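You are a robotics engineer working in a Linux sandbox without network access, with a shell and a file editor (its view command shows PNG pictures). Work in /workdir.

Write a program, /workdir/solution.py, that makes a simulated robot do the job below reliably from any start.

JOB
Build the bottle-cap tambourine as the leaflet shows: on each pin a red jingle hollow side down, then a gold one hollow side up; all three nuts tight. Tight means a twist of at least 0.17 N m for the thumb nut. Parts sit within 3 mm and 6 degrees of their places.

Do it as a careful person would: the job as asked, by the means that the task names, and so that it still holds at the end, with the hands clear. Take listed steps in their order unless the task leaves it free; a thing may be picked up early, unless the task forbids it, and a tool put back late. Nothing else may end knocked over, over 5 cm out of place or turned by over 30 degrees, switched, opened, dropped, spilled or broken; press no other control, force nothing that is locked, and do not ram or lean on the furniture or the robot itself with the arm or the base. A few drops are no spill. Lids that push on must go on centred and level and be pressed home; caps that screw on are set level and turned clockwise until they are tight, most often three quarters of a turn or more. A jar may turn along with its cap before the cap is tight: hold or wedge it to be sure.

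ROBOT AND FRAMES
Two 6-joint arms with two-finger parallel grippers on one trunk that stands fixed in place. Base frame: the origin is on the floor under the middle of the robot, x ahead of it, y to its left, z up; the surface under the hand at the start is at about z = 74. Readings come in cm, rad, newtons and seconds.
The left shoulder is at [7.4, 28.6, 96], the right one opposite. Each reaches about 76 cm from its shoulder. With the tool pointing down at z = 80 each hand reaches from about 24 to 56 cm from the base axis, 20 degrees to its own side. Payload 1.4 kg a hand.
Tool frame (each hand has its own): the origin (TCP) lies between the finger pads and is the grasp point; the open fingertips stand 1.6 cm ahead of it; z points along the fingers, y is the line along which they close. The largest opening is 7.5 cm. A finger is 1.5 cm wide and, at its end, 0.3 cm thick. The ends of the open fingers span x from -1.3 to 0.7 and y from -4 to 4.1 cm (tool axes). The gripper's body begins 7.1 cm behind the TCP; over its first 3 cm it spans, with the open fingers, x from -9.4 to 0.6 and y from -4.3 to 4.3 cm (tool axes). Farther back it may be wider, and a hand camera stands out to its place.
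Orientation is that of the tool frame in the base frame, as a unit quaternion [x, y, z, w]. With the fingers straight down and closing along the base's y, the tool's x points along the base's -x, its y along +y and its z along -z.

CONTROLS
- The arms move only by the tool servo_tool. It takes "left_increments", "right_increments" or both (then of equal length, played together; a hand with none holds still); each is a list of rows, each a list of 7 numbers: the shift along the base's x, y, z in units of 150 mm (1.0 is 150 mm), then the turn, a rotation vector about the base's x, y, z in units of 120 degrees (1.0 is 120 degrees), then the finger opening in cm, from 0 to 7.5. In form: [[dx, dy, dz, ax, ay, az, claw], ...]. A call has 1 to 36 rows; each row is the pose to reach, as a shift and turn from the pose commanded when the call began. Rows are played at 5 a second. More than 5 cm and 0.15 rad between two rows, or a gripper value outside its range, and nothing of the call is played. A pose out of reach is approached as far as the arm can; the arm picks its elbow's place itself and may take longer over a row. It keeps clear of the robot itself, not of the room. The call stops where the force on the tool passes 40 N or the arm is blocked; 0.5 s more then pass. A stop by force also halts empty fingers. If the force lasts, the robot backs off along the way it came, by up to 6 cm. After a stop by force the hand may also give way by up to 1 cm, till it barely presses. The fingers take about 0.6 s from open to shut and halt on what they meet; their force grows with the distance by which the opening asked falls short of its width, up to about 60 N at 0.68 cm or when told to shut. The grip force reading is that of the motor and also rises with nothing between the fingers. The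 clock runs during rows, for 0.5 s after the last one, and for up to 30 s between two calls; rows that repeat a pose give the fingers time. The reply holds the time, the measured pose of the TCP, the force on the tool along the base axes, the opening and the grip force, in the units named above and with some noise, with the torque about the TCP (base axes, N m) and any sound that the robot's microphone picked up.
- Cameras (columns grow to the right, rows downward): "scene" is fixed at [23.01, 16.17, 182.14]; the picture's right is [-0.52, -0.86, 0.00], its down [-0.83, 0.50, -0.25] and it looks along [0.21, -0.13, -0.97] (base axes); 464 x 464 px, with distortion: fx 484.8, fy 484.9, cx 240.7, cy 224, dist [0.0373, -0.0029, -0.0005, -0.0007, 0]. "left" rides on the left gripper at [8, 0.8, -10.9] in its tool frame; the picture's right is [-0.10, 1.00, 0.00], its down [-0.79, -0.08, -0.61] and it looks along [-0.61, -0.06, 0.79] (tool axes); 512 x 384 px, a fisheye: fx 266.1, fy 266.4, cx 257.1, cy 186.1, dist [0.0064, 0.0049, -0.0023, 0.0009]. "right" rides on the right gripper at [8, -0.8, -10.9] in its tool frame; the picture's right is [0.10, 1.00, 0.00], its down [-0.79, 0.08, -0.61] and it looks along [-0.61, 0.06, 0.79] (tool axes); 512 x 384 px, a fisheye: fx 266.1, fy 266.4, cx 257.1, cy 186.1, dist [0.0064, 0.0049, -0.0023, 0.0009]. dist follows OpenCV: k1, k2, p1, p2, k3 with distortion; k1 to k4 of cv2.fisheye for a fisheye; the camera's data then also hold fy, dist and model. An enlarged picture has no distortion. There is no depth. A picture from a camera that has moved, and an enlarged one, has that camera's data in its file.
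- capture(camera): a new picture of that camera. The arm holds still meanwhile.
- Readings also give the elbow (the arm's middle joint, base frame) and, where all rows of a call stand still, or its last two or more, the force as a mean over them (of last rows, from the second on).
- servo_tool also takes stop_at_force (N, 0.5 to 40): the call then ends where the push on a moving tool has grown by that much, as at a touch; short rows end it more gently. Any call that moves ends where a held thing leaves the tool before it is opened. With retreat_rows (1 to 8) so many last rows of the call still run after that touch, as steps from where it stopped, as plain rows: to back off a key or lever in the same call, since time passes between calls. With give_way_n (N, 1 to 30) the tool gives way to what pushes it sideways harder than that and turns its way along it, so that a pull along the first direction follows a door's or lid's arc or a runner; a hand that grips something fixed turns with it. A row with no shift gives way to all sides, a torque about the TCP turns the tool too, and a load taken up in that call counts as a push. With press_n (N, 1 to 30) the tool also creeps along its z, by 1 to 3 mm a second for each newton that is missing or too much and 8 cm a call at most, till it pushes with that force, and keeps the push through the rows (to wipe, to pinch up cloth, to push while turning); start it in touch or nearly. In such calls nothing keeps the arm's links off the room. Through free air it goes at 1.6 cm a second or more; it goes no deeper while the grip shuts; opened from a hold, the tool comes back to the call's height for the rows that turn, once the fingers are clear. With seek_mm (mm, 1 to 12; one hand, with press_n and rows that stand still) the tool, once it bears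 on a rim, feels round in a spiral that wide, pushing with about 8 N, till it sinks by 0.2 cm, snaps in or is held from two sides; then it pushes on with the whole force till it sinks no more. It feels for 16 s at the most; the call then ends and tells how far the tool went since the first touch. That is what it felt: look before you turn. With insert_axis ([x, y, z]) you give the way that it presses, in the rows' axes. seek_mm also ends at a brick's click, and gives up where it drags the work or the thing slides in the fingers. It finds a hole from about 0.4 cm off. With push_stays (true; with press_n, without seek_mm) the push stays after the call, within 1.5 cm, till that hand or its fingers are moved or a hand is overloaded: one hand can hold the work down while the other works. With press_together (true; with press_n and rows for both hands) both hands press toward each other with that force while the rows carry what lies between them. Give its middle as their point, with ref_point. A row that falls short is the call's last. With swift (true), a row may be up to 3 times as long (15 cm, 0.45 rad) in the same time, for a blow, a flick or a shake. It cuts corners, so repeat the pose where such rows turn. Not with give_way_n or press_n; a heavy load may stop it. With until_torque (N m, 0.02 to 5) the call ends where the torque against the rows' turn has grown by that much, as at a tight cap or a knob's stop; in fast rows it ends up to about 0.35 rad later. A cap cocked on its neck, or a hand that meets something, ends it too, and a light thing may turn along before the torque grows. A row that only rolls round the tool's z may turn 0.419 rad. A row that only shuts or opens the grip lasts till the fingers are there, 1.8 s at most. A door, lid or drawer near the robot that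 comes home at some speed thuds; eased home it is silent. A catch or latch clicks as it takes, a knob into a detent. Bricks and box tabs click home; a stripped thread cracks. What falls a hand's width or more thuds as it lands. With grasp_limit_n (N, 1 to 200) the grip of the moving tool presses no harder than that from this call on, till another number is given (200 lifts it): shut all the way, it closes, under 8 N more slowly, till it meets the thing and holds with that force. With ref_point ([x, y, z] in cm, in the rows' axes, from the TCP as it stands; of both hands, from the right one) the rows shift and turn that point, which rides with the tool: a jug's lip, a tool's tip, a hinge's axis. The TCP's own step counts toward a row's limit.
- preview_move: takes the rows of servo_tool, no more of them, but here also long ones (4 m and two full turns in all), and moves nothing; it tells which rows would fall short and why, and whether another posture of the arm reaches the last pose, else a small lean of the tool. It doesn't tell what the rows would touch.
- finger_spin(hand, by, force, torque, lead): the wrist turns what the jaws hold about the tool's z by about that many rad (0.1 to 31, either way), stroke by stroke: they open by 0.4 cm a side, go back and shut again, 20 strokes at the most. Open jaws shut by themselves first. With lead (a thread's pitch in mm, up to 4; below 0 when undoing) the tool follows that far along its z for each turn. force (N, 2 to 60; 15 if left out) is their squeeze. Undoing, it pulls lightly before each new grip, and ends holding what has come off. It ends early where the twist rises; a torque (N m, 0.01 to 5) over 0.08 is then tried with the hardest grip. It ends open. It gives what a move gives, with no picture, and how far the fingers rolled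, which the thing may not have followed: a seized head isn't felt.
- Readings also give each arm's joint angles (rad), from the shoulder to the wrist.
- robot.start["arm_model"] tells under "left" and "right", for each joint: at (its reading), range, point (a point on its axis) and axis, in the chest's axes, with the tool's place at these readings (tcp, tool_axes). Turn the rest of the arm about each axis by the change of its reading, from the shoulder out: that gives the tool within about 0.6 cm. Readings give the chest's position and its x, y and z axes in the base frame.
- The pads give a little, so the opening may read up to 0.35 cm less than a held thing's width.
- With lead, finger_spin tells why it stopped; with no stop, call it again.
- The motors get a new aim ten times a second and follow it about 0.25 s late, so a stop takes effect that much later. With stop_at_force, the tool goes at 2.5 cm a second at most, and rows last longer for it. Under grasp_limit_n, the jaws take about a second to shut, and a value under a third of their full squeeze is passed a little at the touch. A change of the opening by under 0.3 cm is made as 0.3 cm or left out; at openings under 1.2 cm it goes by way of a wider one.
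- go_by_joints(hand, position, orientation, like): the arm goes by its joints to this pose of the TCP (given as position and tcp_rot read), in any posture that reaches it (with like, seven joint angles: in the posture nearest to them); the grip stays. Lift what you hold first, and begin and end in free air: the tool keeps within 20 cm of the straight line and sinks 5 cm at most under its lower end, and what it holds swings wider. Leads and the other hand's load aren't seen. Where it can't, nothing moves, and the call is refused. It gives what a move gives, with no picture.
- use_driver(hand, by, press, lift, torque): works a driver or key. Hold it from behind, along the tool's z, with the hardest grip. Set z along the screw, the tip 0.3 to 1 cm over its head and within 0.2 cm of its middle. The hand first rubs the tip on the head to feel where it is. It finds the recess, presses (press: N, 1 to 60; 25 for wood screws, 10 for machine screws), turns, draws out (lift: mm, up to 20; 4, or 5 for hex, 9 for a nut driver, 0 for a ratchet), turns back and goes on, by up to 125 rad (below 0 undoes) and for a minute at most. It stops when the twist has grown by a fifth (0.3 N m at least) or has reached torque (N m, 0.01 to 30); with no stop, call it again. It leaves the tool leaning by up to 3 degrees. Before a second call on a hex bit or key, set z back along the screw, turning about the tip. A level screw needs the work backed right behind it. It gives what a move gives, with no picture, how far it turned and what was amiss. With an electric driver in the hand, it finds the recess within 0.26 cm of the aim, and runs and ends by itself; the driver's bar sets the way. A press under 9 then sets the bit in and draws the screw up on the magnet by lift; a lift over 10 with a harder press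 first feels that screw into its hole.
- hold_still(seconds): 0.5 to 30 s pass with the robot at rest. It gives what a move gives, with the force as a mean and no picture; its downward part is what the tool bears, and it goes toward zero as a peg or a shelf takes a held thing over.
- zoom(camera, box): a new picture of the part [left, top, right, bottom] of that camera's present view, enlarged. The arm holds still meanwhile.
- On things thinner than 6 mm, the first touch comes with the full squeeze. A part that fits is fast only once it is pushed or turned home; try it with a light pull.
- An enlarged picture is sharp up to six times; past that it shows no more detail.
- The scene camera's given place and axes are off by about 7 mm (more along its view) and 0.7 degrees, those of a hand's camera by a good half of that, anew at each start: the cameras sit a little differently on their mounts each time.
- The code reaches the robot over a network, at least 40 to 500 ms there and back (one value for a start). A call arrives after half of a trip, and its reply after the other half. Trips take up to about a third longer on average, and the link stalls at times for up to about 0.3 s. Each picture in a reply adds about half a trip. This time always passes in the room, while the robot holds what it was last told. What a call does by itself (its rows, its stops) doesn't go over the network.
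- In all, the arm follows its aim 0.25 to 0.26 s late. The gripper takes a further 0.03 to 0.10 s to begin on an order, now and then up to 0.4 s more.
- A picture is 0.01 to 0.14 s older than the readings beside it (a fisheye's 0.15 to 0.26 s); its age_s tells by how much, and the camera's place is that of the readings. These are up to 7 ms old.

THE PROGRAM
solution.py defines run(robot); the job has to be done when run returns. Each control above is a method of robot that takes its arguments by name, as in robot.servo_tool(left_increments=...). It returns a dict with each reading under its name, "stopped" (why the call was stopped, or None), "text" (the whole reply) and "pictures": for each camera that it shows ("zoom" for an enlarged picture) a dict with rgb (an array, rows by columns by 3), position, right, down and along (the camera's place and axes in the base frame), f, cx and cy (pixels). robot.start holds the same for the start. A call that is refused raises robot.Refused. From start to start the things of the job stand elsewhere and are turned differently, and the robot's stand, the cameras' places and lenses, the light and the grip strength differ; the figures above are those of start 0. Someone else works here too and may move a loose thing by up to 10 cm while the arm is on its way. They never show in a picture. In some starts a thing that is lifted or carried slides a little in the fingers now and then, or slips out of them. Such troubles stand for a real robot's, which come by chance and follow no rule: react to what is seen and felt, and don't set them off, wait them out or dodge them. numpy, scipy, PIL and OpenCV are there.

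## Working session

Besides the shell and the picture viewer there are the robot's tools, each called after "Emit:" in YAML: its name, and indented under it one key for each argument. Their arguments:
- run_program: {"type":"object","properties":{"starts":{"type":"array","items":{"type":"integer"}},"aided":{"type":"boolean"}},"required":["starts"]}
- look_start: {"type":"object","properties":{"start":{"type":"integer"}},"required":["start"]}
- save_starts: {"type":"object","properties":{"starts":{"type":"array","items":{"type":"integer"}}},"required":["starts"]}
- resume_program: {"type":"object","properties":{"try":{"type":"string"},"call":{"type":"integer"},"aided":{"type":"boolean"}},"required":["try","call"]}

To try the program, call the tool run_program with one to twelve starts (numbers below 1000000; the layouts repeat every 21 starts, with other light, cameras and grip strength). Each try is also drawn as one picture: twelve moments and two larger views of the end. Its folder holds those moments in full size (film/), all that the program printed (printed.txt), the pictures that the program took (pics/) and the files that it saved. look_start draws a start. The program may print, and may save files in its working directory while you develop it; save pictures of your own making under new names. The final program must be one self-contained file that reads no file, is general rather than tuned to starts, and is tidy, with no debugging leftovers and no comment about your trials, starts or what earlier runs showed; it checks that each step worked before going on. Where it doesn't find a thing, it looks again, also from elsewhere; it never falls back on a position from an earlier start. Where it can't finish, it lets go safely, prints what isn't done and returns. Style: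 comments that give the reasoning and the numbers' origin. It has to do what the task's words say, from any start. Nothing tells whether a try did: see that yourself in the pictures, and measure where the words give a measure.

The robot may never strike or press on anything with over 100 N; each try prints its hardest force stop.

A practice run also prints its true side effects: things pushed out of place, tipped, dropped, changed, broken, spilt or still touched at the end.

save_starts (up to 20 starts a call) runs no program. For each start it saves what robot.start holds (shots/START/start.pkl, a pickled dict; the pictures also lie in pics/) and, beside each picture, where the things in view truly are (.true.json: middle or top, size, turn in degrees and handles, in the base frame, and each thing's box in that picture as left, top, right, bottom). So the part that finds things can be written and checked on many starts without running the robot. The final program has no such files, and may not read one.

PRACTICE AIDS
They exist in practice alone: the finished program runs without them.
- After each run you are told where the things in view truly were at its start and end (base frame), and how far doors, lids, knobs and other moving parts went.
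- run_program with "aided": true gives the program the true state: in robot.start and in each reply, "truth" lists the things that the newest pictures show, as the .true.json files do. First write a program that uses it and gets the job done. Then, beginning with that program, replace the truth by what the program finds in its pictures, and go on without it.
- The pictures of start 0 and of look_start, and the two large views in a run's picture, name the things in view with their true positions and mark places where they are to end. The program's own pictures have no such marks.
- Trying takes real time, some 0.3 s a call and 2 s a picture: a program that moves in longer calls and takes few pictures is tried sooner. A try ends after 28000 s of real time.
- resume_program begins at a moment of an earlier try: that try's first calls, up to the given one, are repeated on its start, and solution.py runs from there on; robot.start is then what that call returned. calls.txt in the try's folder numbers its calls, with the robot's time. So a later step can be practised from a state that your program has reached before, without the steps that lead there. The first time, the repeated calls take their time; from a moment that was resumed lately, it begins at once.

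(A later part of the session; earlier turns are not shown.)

```bash
cd /workdir && ls && ls runs && wc -l src/*.py && cat src/10_base.py src/20_vision.py
```

```text
__pycache__
build.sh
core.py
dev.py
harness.py
hoopfit.py
lib.py
mont.py
pics
py
runs
shots
solution.py
src
start0
tape.py
tmp
vis.py
002_start0
003_start0
004_start0
005_start17
005_start7
005_start8
006_start13
006_start8
007_start7
008_start14
008_start16
009_start7
010_start28
010_start7
   93 src/10_base.py
  317 src/20_vision.py
  257 src/30_arm.py
   56 src/35_calibration.py
  232 src/40_job.py
  955 total
import cv2
import numpy as np
from scipy import ndimage
from scipy.optimize import least_squares, nnls
from scipy.spatial.transform import Rotation

TABLE = 74.0
UP = np.array([0.0, 0.0, 1.0])

# The kit's measures (cm). Eight posts stand 45 degrees apart; counted from a bolt they are:
BOLTS, PINS = (0, 3, 6), (1, 2, 4, 5, 7)
HOOP_OUTER, HOOP_INNER, HOOP_THICK, POST_RING = 10.0, 6.6, 0.9, 8.3
BOLT_HIGH, BOLT_RADIUS, PIN_HIGH, PIN_RADIUS = 4.4, 0.3, 2.7, 0.15
HOOP_TOP, STAND_TOP = TABLE + HOOP_THICK, TABLE + 1.5


class Trouble(Exception):
    """A step that could not be done."""


# ---------------------------------------------------------------- geometry

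def turn(vector):
    return cv2.Rodrigues(np.asarray(vector, float))[0]


def turn_of(R):
    return Rotation.from_matrix(R).as_rotvec()


def pose(R, p):
    T = np.eye(4)
    T[:3, :3], T[:3, 3] = R, p
    return T


def flat_pose(p, yaw=0.0):
    return pose(turn([0, 0, yaw]), p)


def shifted(T, by):
    return pose(T[:3, :3], T[:3, 3] + by)


def inverse(T):
    return pose(T[:3, :3].T, -T[:3, :3].T @ T[:3, 3])


def apply(T, points):
    return np.asarray(points, float) @ T[:3, :3].T + T[:3, 3]


def squared_up(R):
    u, _, vt = np.linalg.svd(R)
    return u @ vt


def gap(A, B):
    """Shift and turn that lead from pose B to pose A."""
    return np.r_[A[:3, 3] - B[:3, 3], turn_of(A[:3, :3] @ B[:3, :3].T)]


def between(A, B, share):
    d = gap(B, A) * share
    return pose(turn(d[3:]) @ A[:3, :3], A[:3, 3] + d[:3])


def yaw_of(T):
    return np.arctan2(T[1, 0], T[0, 0])


def heading(angle):
    return np.array([np.cos(angle), np.sin(angle), 0.0])


def wrapped(angle, period=2 * np.pi):
    return (angle + period / 2) % period - period / 2


def apart(a, b):
    """Distance on the table."""
    return np.hypot(a[0] - b[0], a[1] - b[1])


def hand_axes(yaw, lean=0.0):
    """Fingers down, closing level; the hand camera looks toward yaw and the fingertips lean that way."""
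    return turn([0, 0, yaw]) @ turn([0, -lean, 0]) @ np.diag([-1.0, 1.0, -1.0])


def camera_pose(picture):
    axes = np.array([picture["right"], picture["down"], picture["along"]], float).T
    return pose(squared_up(axes), picture["position"])


# ---------------------------------------------------------------- pictures

def ramp(x, low, high):
    return np.clip((x - low) / (high - low), 0, 1)


def sample(image, uv):
    """Values at pixel positions (any shape, last axis u, v); NaN outside the picture."""
    uv = np.asarray(uv, np.float32)
    flat = np.atleast_3d(uv) if uv.ndim == 3 else uv.reshape(1, -1, 2)
    values = cv2.remap(image, flat[..., 0], flat[..., 1], cv2.INTER_LINEAR,
                       borderMode=cv2.BORDER_CONSTANT, borderValue=(np.nan,) * 4)
    return values.reshape(uv.shape[:-1] + image.shape[2:])


class View:
    """A hand camera's picture, with the joint angles it was taken at."""

    def __init__(self, arm, picture):
        self.arm, self.q, self.rgb = arm, arm.q.copy(), picture["rgb"]
        self.focal = np.array([picture["f"], picture.get("fy", picture["f"])])
        self.middle = np.array([picture["cx"], picture["cy"]])
        self.fisheye = np.array(picture["dist"][:4]) if picture.get("model") == "fisheye" else None
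        self.layers = {}

    @property
    def pose(self):
        return self.arm.pose_at(self.q) @ self.arm.mount

    def bend(self, angle):
        return angle * (1 + np.polyval(np.r_[self.fisheye[::-1], 0], angle * angle))

    def pixels(self, points):
        """Pixels of points given in the camera's frame."""
        xy, z = points[..., :2], points[..., 2:]
        if self.fisheye is None:
            return xy / np.maximum(z, 1e-3) * self.focal + self.middle
        r = np.linalg.norm(xy, axis=-1, keepdims=True) + 1e-9
        return xy / r * self.bend(np.minimum(np.arctan2(r, z), 1.6)) * self.focal + self.middle

    def project(self, points):
        return self.pixels(apply(inverse(self.pose), points))

    def rays(self, uv):
        """Directions, in the camera's frame, of pixels."""
        xy = (np.asarray(uv, float) - self.middle) / self.focal
        r = np.linalg.norm(xy, axis=-1, keepdims=True) + 1e-9
        if self.fisheye is None:
            angle = np.arctan(r)
        else:
            angles = np.linspace(0, 1.6, 200)
            angle = np.interp(r, self.bend(angles), angles)
        return np.concatenate([xy / r * np.sin(angle), np.cos(angle)], -1)

    def on_level(self, uv, z):
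        """Where pixels lie on the level plane at height z."""
        T = self.pose
        rays = self.rays(uv) @ T[:3, :3].T
        return T[:3, 3] + rays * (z - T[2, 3]) / np.minimum(rays[..., 2:], -0.05)

    def layer(self, name):
        """Colour layers; the table is (1, 1, 1), which takes out the camera's cast and gain."""
        if name not in self.layers:
            self.layers[name] = LAYERS[name](self.layer, self).astype(np.float32)
        return self.layers[name]


# warm is (R - B) / sum and rosy (R - G) / sum. Pale wood lies near (0.12, 0.05), brass and gold at
# (0.33, 0.10), the beads at (0.20, 0.13), the red jingles at (0.45, 0.45) and teal at (-0.2, -0.2).
LAYERS = {
    "colour": lambda get, view: view.rgb / view.arm.grey,
    "light": lambda get, view: get("colour").mean(2),
    "bright": lambda get, view: 1.5 * np.log(get("light") + 0.05),
    "dark": lambda get, view: -get("bright"),
    "contrast": lambda get, view: get("colour") @ np.array([[1, 0.7, 0.12], [0, -0.7, 0.12], [-1, 0, 0.12]]),
    "warm": lambda get, view: get("colour") @ [1, 0, -1] / (3 * get("light") + 0.15),
    "rosy": lambda get, view: get("colour") @ [1, -1, 0] / (3 * get("light") + 0.15),
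    "hue": lambda get, view: get("rosy") / np.maximum(get("warm"), 0.03),
    "plain": lambda get, view: ramp(np.hypot(get("warm"), get("rosy")), 0.08, 0.025),
    "table": lambda get, view: ramp(np.hypot(get("warm"), get("rosy")), 0.045, 0.025) * ramp(get("light"), 0.3, 0.4),
    "wood": lambda get, view: ramp(get("warm"), 0.02, 0.08) * ramp(get("rosy"), 0.2, 0.14),
    "teal": lambda get, view: ramp(get("rosy"), -0.04, -0.12) * ramp(get("warm") - get("rosy"), -0.14, -0.08),
    "red": lambda get, view: ramp(get("rosy"), 0.12, 0.25) * ramp(get("hue"), 0.7, 0.85),
    "gold": lambda get, view: ramp(get("warm") - 1.2 * get("rosy"), 0.07, 0.16),
    "brown": lambda get, view: ramp(get("rosy"), 0.025, 0.08) * ramp(get("hue"), 0.42, 0.56) * ramp(get("rosy"), 0.3, 0.22),
}


def table_grey(views):
    """The commonest near-grey colour where the views look at the middle of the work area."""
    x, y = np.meshgrid(np.arange(38, 62.0), np.arange(-40, 40.0))
    points = np.stack([x, y, np.full_like(x, TABLE)], -1)
    rgb = np.vstack([sample(v.rgb.astype(np.float32), v.project(points)).reshape(-1, 3) for v in views])
    rgb = rgb[np.nan_to_num(rgb.mean(1)) > 80]
    tint = rgb @ np.array([[1, 1], [0, -1], [-1, 0]]) / rgb.sum(1, keepdims=True)
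    counts = np.histogram2d(*tint.T, bins=41, range=[[-0.082, 0.082]] * 2)[0]
    peak = np.unravel_index(ndimage.gaussian_filter(counts, 1).argmax(), counts.shape)
    return np.median(rgb[np.abs(tint - (np.array(peak) - 20) * 0.004).max(1) < 0.012], axis=0)


# ---------------------------------------------------------------- shapes
# A shape maps the camera's place, in the thing's own frame, to sets of edge points:
# (points, tangents, outward directions, the layer that falls off going outward).

def circle(radius, z, count):
    angles = (np.arange(count) + 0.5) * 2 * np.pi / count
    out = np.c_[np.cos(angles), np.sin(angles), np.zeros(count)]
    return out * radius + z * UP, np.cross(UP, out), out


def ring_edges(eye, colour):
    """Outline of a hoop whose top is at z = 0, and the brink above each side that the camera sees."""
    edges = []
    for radius, sign in ((HOOP_OUTER, 1), (HOOP_INNER, -1)):
        top, along, out = circle(radius, 0, 140)
        facing = sign * ((eye - top) * out).sum(1) / np.linalg.norm(eye - top, axis=1)
        edges.append((top - np.outer(facing > 0, UP * HOOP_THICK), along, sign * out, colour))
        edges.append((top[facing > 0.2], along[facing > 0.2], sign * out[facing > 0.2], "bright"))
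    return edges


def rod_edges(eye, feet, radius, low, high, colour):
    """Both flanks of upright rods."""
    axis = np.array([foot + z * UP for foot in feet for z in np.arange(low, high, 0.15)]).reshape(-1, 3)
    toward = (eye - axis) * [1, 1, 0]
    level = np.maximum(np.linalg.norm(toward, axis=1, keepdims=True), radius * 1.01)
    toward, sine = toward / level, radius / level
    flanks = [sine * toward + s * np.sqrt(1 - sine ** 2) * np.cross(UP, toward) for s in (1, -1)]
    return [(axis + radius * out, np.tile(UP, (len(axis), 1)), out, colour) for out in flanks]


def turned_edges(eye, profile, colour, at=np.zeros(3), count=72):
    """Outline of a convex body of revolution: in each direction, the circle that stands out farthest."""
    eye = eye - at
    sight = -eye / np.linalg.norm(eye)
    across = np.cross(sight, [0.01, 0.02, 1])
    across /= np.linalg.norm(across)
    ways = circle(1, 0, count)[2][:, :2] @ np.array([across, np.cross(sight, across)])
    rims = np.vstack([circle(r, z, 180)[0] for r, z in profile])
    best = rims[(((rims - eye) / ((rims - eye) @ sight)[:, None]) @ ways.T).argmax(0)]
    return [(best + at, np.cross(sight, ways), ways, colour)]


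def hole_edges(radius, z, colour=None, at=np.zeros(3), count=24):
    """A deep hole is dark; through one in thin metal, something other than its colour shows."""
    rim, along, out = circle(radius, z, count)
    return [(rim + at, along, -out, colour or "bright")]


def post_at(k):
    return POST_RING * heading(k * np.pi / 4)


# ---------------------------------------------------------------- fitting shapes to pictures

def seek_edges(view, uv, normals, reach, layer, fine):
    """Along each normal, the offset (px) at which the layer falls off, and its weight.

    A fine search takes the steepest change of colour there, which blur and shading don't shift.
    """
    step = max(0.5, reach / 16)
    blur = max(1.6, reach / 12 / step)
    skip = int(round(1.5 * blur)) + 1
    s = np.arange(-int(reach / step) - skip - 1, int(reach / step) + skip + 2) * step
    lines = uv[:, None] + s[:, None] * normals[:, None]
    beside = normals[:, None, ::-1] * [1.2, -1.2]
    colour, value = (sum(sample(view.layer(name), lines + k * beside) for k in (-1, 0, 1)) / 3
                     for name in ("contrast", layer))
    slope = np.linalg.norm(ndimage.gaussian_filter1d(colour if fine else 0.2 * value[..., None], blur, axis=1, order=1), axis=2) * blur
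    fall = np.roll(value, skip, 1) - np.roll(value, -skip, 1)
    peak = (slope >= np.roll(slope, 1, 1)) & (slope >= np.roll(slope, -1, 1)) & (np.abs(s) <= reach)
    quality = np.nan_to_num(ramp(slope, 0.002, 0.012) * ramp(fall, 0.1, 0.5)) * peak
    score = quality * np.nan_to_num(np.sqrt(slope) * np.minimum(fall, 1)) * np.exp(-(s / reach) ** 2)
    rows, best = np.arange(len(uv)), np.clip(score.argmax(1), 1, len(s) - 2)
    a, b, c = (np.nan_to_num(slope[rows, best + k]) for k in (-1, 0, 1))
    offset = s[best] + 0.5 * step * np.clip((a - c) / np.minimum(a - 2 * b + c, -1e-9), -1, 1)
    return offset, quality[rows, best]


class Fit:
    """A shape's pose in a camera's frame, drawn onto the edges of the picture.

    slack is how far (cm, rad; the thing's own axes) the first guess may be off, and reach how far (cm)
    edges are sought at first. The search narrows from there to about two pixels.
    """

    def __init__(self, view, shape, guess, slack, reach, rough=0.0):
        self.view, M, moved = view, guess, np.zeros(6)
        scale = view.focal[0] / np.linalg.norm(guess[:3, 3])
        finest = max(2.0, rough * scale)
        reaches = [max(reach * scale, finest)] * 2
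        while reaches[-1] > finest:
            reaches.append(max(reaches[-1] * 0.65, finest))
        prior = np.diag(1 / np.array(slack, float) ** 2)
        for reach in reaches + [finest]:
            A, offset, quality, uv = self.measure(shape, M, reach, reach <= max(5, 1.6 * finest))
            noise, x = max(reach / 3, 0.8), np.zeros(6)
            for share in (1.2, 0.9, 0.7, 0.55, 0.5, 0.5):
                w = quality * np.clip(1 - ((offset - A @ x) / (share * reach)) ** 2, 0, 1) ** 2
                self.certainty = A.T @ (A * w[:, None]) / noise ** 2
                x = np.linalg.solve(self.certainty + prior, A.T @ (w * offset) / noise ** 2 - prior @ moved)
            M, moved = M @ pose(turn(x[3:]), x[:3]), moved + x
        self.local, self.found = M, uv[w > 0.3]
        self.share = len(self.found) / max(len(uv), 30)     # of the edge points that lie in the picture

    def measure(self, shape, M, reach, fine):
        view, rows = self.view, []
        for points, along, out, layer in shape(inverse(M)[:3, 3]):
            if not len(points) or (layer in ("bright", "dark") and not fine):
                continue
            C = apply(M, points)
            uv = view.pixels(C)
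            J = np.stack([(view.pixels(C + e * 1e-3) - uv) * 1e3 for e in M[:3, :3].T], -1)
            normals = np.einsum("nij,nj->ni", J, along)[:, ::-1] * [1, -1]
            normals /= np.linalg.norm(normals, axis=1, keepdims=True) + 1e-9
            normals *= np.sign(np.einsum("nij,nj,ni->n", J, out, normals))[:, None]
            slopes = np.einsum("ni,nij->nj", normals, J)
            offset, quality = seek_edges(view, uv, normals, reach, layer, fine)
            inside = np.all((uv > 4) & (uv < np.array(view.rgb.shape[1::-1]) - 5), axis=1)
            rows.append([part[inside] for part in (np.c_[slopes, np.cross(points, slopes)], offset, quality,
                                                   uv + normals * offset[:, None])])
        return [np.concatenate(part) for part in zip(*rows)]

    @property
    def pose(self):
        return self.view.pose @ self.local


def fit_at(view, shape, T, slack, reach, rough=0.0):
    """Fit from a guess given in the base frame."""
    return Fit(view, shape, inverse(view.pose) @ T, slack, reach, rough)


# ---------------------------------------------------------------- finding things

GRID = 0.5      # cm a cell in maps of the table
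GRID_X, GRID_Y = np.meshgrid(np.arange(10, 95, GRID), np.arange(-80, 80, GRID), indexing="ij")


def from_above(view, layer, z):
    """A layer laid out on the plane at height z; NaN where the picture doesn't show it."""
    return sample(view.layer(layer), view.project(np.stack([GRID_X, GRID_Y, np.full_like(GRID_X, z)], -1)))


def spot_ring(view, colour, z):
    """Best place for a hoop of this colour, and the share of a perfect match that it has."""
    r = np.hypot(*np.meshgrid(*[np.arange(-12, 12.1, GRID)] * 2))
    band = (r > HOOP_INNER) & (r < HOOP_OUTER)
    rims = ((r > HOOP_INNER - 2.5) & (r < HOOP_INNER - 0.5), (r > HOOP_OUTER + 0.5) & (r < HOOP_OUTER + 2))
    layout = np.nan_to_num(from_above(view, colour, z))
    on, inside, outside = (cv2.filter2D(layout, -1, (m / m.sum()).astype(np.float32)) for m in (band, *rims))
    score = on - np.maximum(inside, outside)
    best = np.unravel_index(score.argmax(), score.shape)
    return np.array([GRID_X[best], GRID_Y[best], z]), score[best]


def spot_yaw(fits):
    """The turn of the bare hoop: pins are brass, bolts are colourless where wood lies behind them."""
    angles = np.radians(np.arange(360))
    brass, steel = np.zeros(360), np.zeros(360)
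    for fit in fits:
        M = fit.local @ flat_pose([0, 0, 0], -yaw_of(fit.pose))

        def along(layer, low, high):
            rods = [[POST_RING * heading(a) + z * UP for z in np.linspace(low, high, 7)] for a in angles]
            values = np.nan_to_num(sample(fit.view.layer(layer), fit.view.pixels(apply(M, rods)))).mean(1)
            return np.maximum(values - np.maximum(np.roll(values, 4), np.roll(values, -4)), 0)

        brass += along("gold", 0.3, 2.4)
        steel += along("plain", 0.2, 1.0)
    pin = ndimage.gaussian_filter1d(brass - steel, 1, mode="wrap")
    score = sum(np.roll(pin, -45 * k) for k in PINS) - sum(np.roll(pin, -45 * k) for k in BOLTS)
    return angles[score.argmax()]


class Kind:
    """A small part: the circles (radius, height) of its outline and of its hole, and the height at which it waits."""

    def __init__(self, name, colour, profile, hole, rest):
        self.name, self.colour, self.profile, self.hole, self.rest = name, colour, profile, hole, rest
        self.radius, self.high = np.max(profile, axis=0)
        self.jingle = rest > TABLE
        self.rough = 0.17 if self.jingle else 0.07      # teeth and corners stand out of the outline

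    def edges(self, eye):
        edges = turned_edges(eye, self.profile, self.colour) + hole_edges(*self.hole, self.colour if self.jingle else None)
        return edges if self.jingle else edges + rod_edges(eye, [np.zeros(3)], self.radius, 0.15, self.high, self.colour)


RED = Kind("red jingle", "red", [(1.54, 0), (1.38, 0.45), (1.25, 0.6)], (0.31, 0.58), 76.2)
GOLD = Kind("gold jingle", "gold", [(1.25, 0), (1.38, 0.15), (1.54, 0.6)], (0.31, 0.03), 76.7)
BEAD = Kind("bead", "brown", [(1.0, 0), (1.0, 2.2)], (0.36, 2.2), TABLE)
NUT = Kind("nut", "gold", [(1.236, 0), (1.236, 0.9)], (0.325, 0.9), TABLE)


def spot_parts(view, kind, z):
    """Patches of a kind's colour and size, if it lay at height z: (place, share of wood around it)."""
    mask = (ndimage.gaussian_filter(view.layer(kind.colour), 0.6) > 0.5).astype(np.uint8)
    labels, _ = ndimage.label(ndimage.binary_fill_holes(mask) if view.fisheye is None else mask)
    eye, found = view.pose[:3, 3], []
    for label, box in enumerate(ndimage.find_objects(labels), 1):
        if min(box[0].start, box[1].start) < 2 or box[0].stop > mask.shape[0] - 2 or box[1].stop > mask.shape[1] - 2:
            continue
        uv = np.argwhere(labels[box] == label)[:, ::-1] + [box[1].start, box[0].start]
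        if len(uv) < 12:
            continue
        place = view.on_level(uv.mean(0), z + kind.high / 2) - UP * kind.high / 2
        outline = view.project(place + turned_edges(eye - place, kind.profile, kind.colour, count=24)[0][0])
        model = cv2.convexHull(outline.astype(np.float32))
        area, middle = cv2.contourArea(model), outline.mean(0)
        within = np.mean([cv2.pointPolygonTest(model, (float(u), float(v)), True) > -1.5 for u, v in uv[::len(uv) // 40 + 1]])
        if not (0.5 < len(uv) / max(area, 1) < 1.6 and within > 0.75):
            continue
        around = middle + (outline - middle) * (1.3 + 2 / np.sqrt(area / np.pi))
        found.append((place, *(np.nan_to_num(sample(view.layer(n), around)).mean() for n in ("plain", "table"))))
    return found
```

```bash
cd /workdir && cat src/30_arm.py src/35_calibration.py
```

```text
# ---------------------------------------------------------------- arms

JOINTS = [0, 1, 3, 4, 5, 6]     # the third entry of the readings is no joint
# Every exact move ends with the joints turning this way, so friction and backlash always sit on the
# same side. Joints 2 to 4 turn as they do when the hand sinks; 1 and 5 push the fingertips to
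# opposite sides, as do 3 and 4, so a small correction in any direction needs no reversal.
FORWARD = np.array([1.0, 1.0, 1.0, -1.0, 1.0, 1.0])
RUN_UP = np.array([0.016, 0.022, 0.020, 0.016, 0.016, 0.016])   # rad; twice the backlash and more
FRICTION = np.array([0.007, 0.022, 0.013, 0.013, 0.012, 0.012])  # rad that a joint trails; refined on the way


class Arm:
    """One arm. All poses taken and given are true ones: the readings with the calibration applied."""

    def __init__(self, robot, name):
        start = robot.start
        model = start["arm_model"][name]
        chest = np.array(start["chest axes"]).T
        origin = np.array(start["chest position"])
        self.robot, self.name = robot, name
        self.side = 1 if name == "left" else -1
        self.q0 = np.array(model["at"])[JOINTS]
        self.limits = np.array(model["range"])[JOINTS].T
        self.points = np.array(model["point"])[JOINTS] @ chest.T + origin
        self.axes = np.array(model["axis"])[JOINTS] @ chest.T
        self.axes /= np.linalg.norm(self.axes, axis=1)[:, None]
        self.tool0 = pose(squared_up(chest @ np.array(model["tool_axes"]).T), chest @ model["tcp"] + origin)
        self.base = self.points[0]
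        self.roll_sense = np.sign(self.axes[5, 2])
        self.given_mount = inverse(self.tool0) @ camera_pose(start["pictures"][name])
        self.mount = self.given_mount.copy()
        self.errors = np.zeros(10)
        self.forward = FORWARD * [1, 1, 1, 1, -self.side, 1]
        self.trail = np.array([FRICTION, FRICTION])     # when turning down, when turning up
        self.sense = np.zeros(6)
        self.q = self.q0.copy()
        self.command = self.tool0.copy()
        self.lost = False
        self.opening = 7.5
        self.take(start)
        self.lens = View(self, start["pictures"][name])

    # -- kinematics

    def chain(self, q):
        """Tool pose and Jacobian at joint angles q."""
        R, p = np.eye(3), np.zeros(3)
        points, axes = np.zeros((6, 3)), np.zeros((6, 3))
        for i in range(6):
            points[i], axes[i] = R @ self.points[i] + p, R @ self.axes[i]
            R = R @ turn(self.axes[i] * (q[i] - self.q0[i]))
            p = points[i] - R @ self.points[i]
        T = pose(R, p) @ self.tool0
        return T, np.vstack([np.cross(axes, T[:3, 3] - points).T, axes.T])

    def solve(self, T, q):
        """Joint angles for a tool pose, and by how much they miss it (cm; 1 rad counts as 20)."""
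        weights = np.array([1, 1, 1, 20, 20, 20.0])
        for _ in range(50):
            at, J = self.chain(q)
            miss = gap(T, at) * weights
            if np.abs(miss).max() < 3e-4:
                break
            J = J * weights[:, None]
            step = np.linalg.solve(J.T @ J + 0.02 * np.eye(6), J.T @ miss)
            q = np.clip(q + step * min(1, 0.3 / np.abs(step).max()), *self.limits)
        return q, np.abs(miss).max()

    def misreading(self, q):
        """True minus read joint angles: an offset each, and sag in step with the weight's lever."""
        levers = [np.sin(q[1]), np.sin(q[1] + q[2]), np.sin(q[1] + q[2] + q[3]), np.cos(q[4])]
        return self.errors[:6] + np.r_[0, self.errors[6:] * levers, 0]

    def pose_at(self, q):
        return self.chain(q + self.misreading(q))[0]

    def joints_for(self, T):
        """Read joint angles that put the tool truly at T; None where the arm has no room to work there."""
        bearing = self.bearing(T[:3, 3])
        roll = wrapped(np.arctan2(-T[0, 1], T[1, 1]) - bearing)
        true, miss = self.solve(T, np.array([-self.side * bearing, 0.6, 1.4, 1.0, 1.57, self.roll_sense * roll]))
        q = true - self.misreading(true - self.misreading(true))
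        # The margins leave room for run-up and friction lead; the elbow must not lock straight.
        roomy = np.all(q > self.limits[0] + [0.05, 0.05, 0.25, 0.05, 0.05, 0.05]) and np.all(q < self.limits[1] - 0.05)
        return q if miss < 0.02 and roomy else None

    def reaches(self, *poses, bent=0.3):
        """Whether the arm gets to all poses with the elbow bent by that much (rad) at least."""
        return all(q is not None and q[2] > bent for q in map(self.joints_for, poses))

    def bearing(self, point):
        return np.arctan2(point[1] - self.base[1], point[0] - self.base[0])

    @property
    def pose(self):
        return self.pose_at(self.q)

    # -- motion

    def take(self, reply):
        """Keep the readings. Joints (0.1 degree steps) and pose (0.1 mm, 1 mrad) are merged by their precision."""
        self.reply = reply
        n = self.name
        self.width = reply[n + "_width"]
        self.read = pose(Rotation.from_quat(reply[n + "_tcp_rot"]).as_matrix(), reply[n + "_position"])
        q = np.radians(np.round(np.degrees(reply[n + "_joint angles"]), 1))[JOINTS]
        at, J = self.chain(q)
        weights = 1 / np.array([0.01, 0.01, 0.01, 0.001, 0.001, 0.001])
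        J = J * weights[:, None]
        self.q = q + np.linalg.solve(J.T @ J + np.eye(6) / 0.0005 ** 2, J.T @ (gap(self.read, at) * weights))

    def send(self, aims, **options):
        """Play commanded poses, cut into rows and calls that servo_tool accepts."""
        poses, last = [], self.command
        for T in aims:
            d = gap(T, last)
            parts = int(max(np.linalg.norm(d[:3]) / 4.8, np.linalg.norm(d[3:]) / 0.145)) + 1
            poses += [between(last, T, (k + 1) / parts) for k in range(parts)]
            last = T
        for first in range(0, len(poses), 36):
            batch = poses[first:first + 36]
            scale = [15.0] * 3 + [np.radians(120)] * 3
            rows = [[*map(float, gap(T, self.command) / scale), float(self.opening)] for T in batch]
            reply = self.robot.servo_tool(**{self.name + "_increments": rows}, **options)
            self.take(reply)
            self.command = batch[-1]
            if reply["stopped"] or "out of reach" in reply["text"]:
                self.lose_track()
                return False
        return True

    def lose_track(self):
        """The robot has changed the commanded pose on its own; the reading is the best guess for it."""
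        self.command, self.sense, self.lost = self.read, np.zeros(6), True

    def regain_track(self):
        """In free air: go_by_joints takes an absolute pose, after which the command is known again."""
        if self.lost:
            T = self.read
            self.take(self.robot.go_by_joints(hand=self.name, position=T[:3, 3].tolist(),
                                              orientation=Rotation.from_matrix(T[:3, :3]).as_quat().tolist(),
                                              like=list(self.reply[self.name + "_joint angles"])))
            self.command, self.sense, self.lost = T, np.zeros(6), False

    @staticmethod
    def load(q):
        """The shoulder's friction grows with the weight's lever."""
        return np.array([1, 0.6 + 0.6 * np.sin(q[1]), 1, 1, 1, 1])

    def lead(self, q):
        """How far each command has to be ahead of its joint; a resting joint's lies midway, so it can't creep."""
        down, up = self.trail * self.load(q)
        return (up - down) / 2 + self.sense * (up + down) / 2

    def follow(self, path, rest=0, free=True):
        """Run through joint angles, each joint's command leading by what its friction makes it trail."""
        aims, last, run = [], self.q, np.zeros(6)
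        for q in path:
            moving = np.abs(q - last) > 0.003
            sense = np.where(moving, np.sign(q - last), self.sense)
            run = np.where(sense == self.sense, run, 0) + np.abs(q - last) * moving
            self.sense, last = sense, np.where(moving, q, last)
            aims.append(self.chain(q + self.lead(q))[0])
        if not self.send(aims + aims[-1:] * rest):
            return False
        if free and not self.lost:
            short = np.clip((path[-1] - self.q) * self.sense, -0.012, 0.012) * (run > 0.012)
            self.trail[(self.sense > 0).astype(int), range(6)] += 0.3 * short
        return True

    def path_through(self, poses, pace):
        """Joint angles along straight lines, at pace cm a row, eased at both ends."""
        corners = [self.pose, *poses]
        lengths = [max(np.linalg.norm(d[:3]), 30 * np.linalg.norm(d[3:]), 1e-3)
                   for d in (gap(b, a) for a, b in zip(corners, corners[1:]))]
        marks = np.r_[0, np.cumsum(lengths)]
        rows = int(np.ceil(marks[-1] / pace * 1.2)) + 1
        s = np.arange(1, rows + 1) / rows
        path, q = [], self.q
        for at in marks[-1] * (0.4 * s + 0.6 * s * s * (3 - 2 * s)):
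            leg = min(np.searchsorted(marks, at) - 1, len(lengths) - 1)
            T = between(corners[leg], corners[leg + 1], (at - marks[leg]) / lengths[leg])
            true = self.solve(T, q + self.misreading(q))[0]
            q = true - self.misreading(true - self.misreading(q))
            q = np.clip(q, self.limits[0] + [0.03, 0.03, 0.2, 0.03, 0.03, 0.03], self.limits[1] - 0.03)
            path.append(q)
        return path

    def move(self, *poses, pace=3.5, free=True):
        self.sense = np.zeros(6)
        return self.follow(self.path_through(poses, pace), free=free)

    def arrive(self, *poses, pace=3.5):
        """Move through poses and come to the last one with every joint turning forward."""
        goal = self.joints_for(poses[-1])
        if goal is None:
            raise Trouble("the %s arm cannot reach %s" % (self.name, np.round(poses[-1][:3, 3], 1)))
        behind = goal - self.forward * RUN_UP
        path = self.path_through([*poses[:-1], self.pose_at(behind)], pace)
        return self.follow(path + [behind + (goal - behind) * s for s in (0, 0.35, 0.65, 0.85, 1)], rest=1)

    def turn_joints(self, by, rows=1):
        """Turn some joints while the others rest."""
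        self.sense = np.sign(by)
        path = [self.q + by * (k + 1) / rows for k in range(rows)]
        return self.send([self.chain(q + self.lead(q))[0] for q in path + path[-1:] * (rows > 1)])

    def motion_of(self, point):
        """Where a point of the tool's frame is, and how it moves with each joint."""
        T, J = self.chain(self.q + self.misreading(self.q))
        return apply(T, point), J[:3] + np.cross(J[3:].T, T[:3, :3] @ point).T

    def sink(self, point, z):
        """Lower a point to height z with the shoulder alone: its arc is the same however the joint sticks and slips."""
        at, J = self.motion_of(point)
        return self.turn_joints(np.eye(6)[1] * (z - at[2]) / J[2, 1], rows=int(abs(z - at[2]) / 0.3) + 2)

    def aim(self, point, target, within):
        """Trim the wrist's pitch and roll, the two finest joints, till sink would bring the point to the target."""
        extra, before = np.zeros(6), self.q
        for _ in range(12):
            at, J = self.motion_of(point)
            slant = J[:2, 1] / J[2, 1]
            miss = target[:2] - at[:2] - slant * (target[2] - at[2])
            if np.hypot(*miss) < within:
                return True
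            landing = (J[:2] - np.outer(slant, J[2]))[:, [3, 5]]
            steps = np.zeros(6)
            steps[[3, 5]] = np.linalg.solve(landing, miss)
            if np.abs(steps).max() > 0.12:
                return False
            steps[[3, 5]] *= np.linalg.norm(landing, axis=0) * np.abs(steps[[3, 5]]) > 0.5 * within
            stuck = (np.sign(steps) == self.sense) & (np.abs(self.q - before) < 0.4 * np.abs(steps))
            extra = np.where(stuck, extra + 0.0025, 0)
            before = self.q
            self.turn_joints(0.8 * steps + np.sign(steps) * extra)
        return False

    def fingers(self, opening, rows=1, **options):
        self.opening = opening
        return self.send([self.command] * rows, **options)

    # -- sight

    def capture(self):
        return View(self, self.robot.capture(camera=self.name)["pictures"][self.name])

    def zoom(self, middle, half):
        """Enlarge the square around a pixel, kept inside the picture."""
        u, v = np.clip(middle, half, np.array(self.lens.rgb.shape[1::-1]) - half)
        box = [int(round(x)) for x in (u - half, v - half, u + half, v + half)]
        return View(self, self.robot.zoom(camera=self.name, box=box)["pictures"]["zoom"])

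    def zoom_on(self, point, half):
        return self.zoom(self.lens.pixels(apply(inverse(self.pose @ self.mount), point)), half)


# ---------------------------------------------------------------- calibration

TIP_X, TIP_Z, TIP_SPAN = 0.61, 1.27, 7.83     # the open fingertips' ends as the camera sees them (tool frame)


def find_fingertips(views):
    """The point between the open fingertips in the camera's frame, from equal zooms of different backgrounds."""
    view, given = views[0], views[0].arm.given_mount
    bright = np.max([v.layer("light") for v in views], axis=0)      # only the fingers stay dark in all
    rays = []
    for side in (1, -1):
        x, y = np.meshgrid(np.arange(-2.5, 2, 0.01), np.arange(-1.6, 1.6, 0.01), indexing="ij")
        patch = apply(inverse(given), np.stack([x + TIP_X, y + side * TIP_SPAN / 2, np.full_like(x, TIP_Z)], -1))
        light = np.nan_to_num(sample(bright, view.pixels(patch)), nan=1)
        level = (np.percentile(light, 4) + np.percentile(light[x > 0], 40)) / 2
        labels = ndimage.label(light < level)[0]
        finger = labels == np.bincount(labels[:60][labels[:60] > 0], minlength=2).argmax()
        end = finger & (x > x[finger].max() - 0.15)
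        rays.append(patch[end].mean(0) / np.linalg.norm(patch[end].mean(0)))
    across = TIP_SPAN * given[1, :3]
    lengths = np.linalg.lstsq(np.c_[rays[0], -rays[1]], across, rcond=None)[0]
    return (rays[0] * lengths[0] + rays[1] * lengths[1]) / 2


def calibrate(arms, sightings):
    """Find each arm's joint errors and camera tilt such that all sightings of each hoop agree and lie level.

    sightings maps the height of a hoop's top to its fits. Returns each fit's misfit in standard deviations.
    """
    spread = np.r_[[0.03] * 6, [0.008] * 4, [0.003] * 3]     # rad: offsets of a few degrees, sag, camera tilt
    usual = np.r_[[0] * 6, 0.012, 0, 0.01, 0.01, [0] * 3]     # the weight bends the arm down
    fits = [(z, fit) for z, group in sightings.items() for fit in group]
    roots = []
    for _, fit in fits:
        eye = inverse(fit.local)[:3, 3]
        doubt = np.linalg.inv(fit.certainty + np.eye(6)) * 4 + np.diag(np.r_[[0.06] * 3, [0.002] * 3] ** 2)    # backlash
        doubt[:3, :3] += np.outer(eye, eye) * (eye @ eye) * (0.06 / fit.view.focal[0]) ** 2     # range, from the size
        roots.append(np.linalg.cholesky(np.linalg.inv(doubt)).T)
    levels = [z for z, group in sightings.items() if group]

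    def misfits(x):
        for arm, own in zip(arms, x[:26].reshape(2, 13) * spread + usual):
            R = turn(own[10:]) @ arm.given_mount[:3, :3]
            arm.errors, arm.mount = own[:10], pose(R, [TIP_X, 0, TIP_Z] - R @ arm.fingertips)
        centres = dict(zip(levels, x[26:].reshape(-1, 2)))
        return np.array([root @ gap(inverse(flat_pose([*centres[z], z], yaw_of(fit.pose))) @ fit.pose, np.eye(4))
                         for (z, fit), root in zip(fits, roots)])

    def cost(x):
        m = misfits(x)
        soft = (1 + (m * m).sum(1, keepdims=True) / 25) ** -0.35     # a wrong fit mustn't spoil the rest
        return np.r_[(m * soft).ravel(), x[:26]]

    start = np.r_[np.zeros(26), *[np.median([f.pose[:2, 3] for f in sightings[z]], axis=0) for z in levels]]
    return np.linalg.norm(misfits(least_squares(cost, start, xtol=1e-4, ftol=1e-4).x), axis=1)
```

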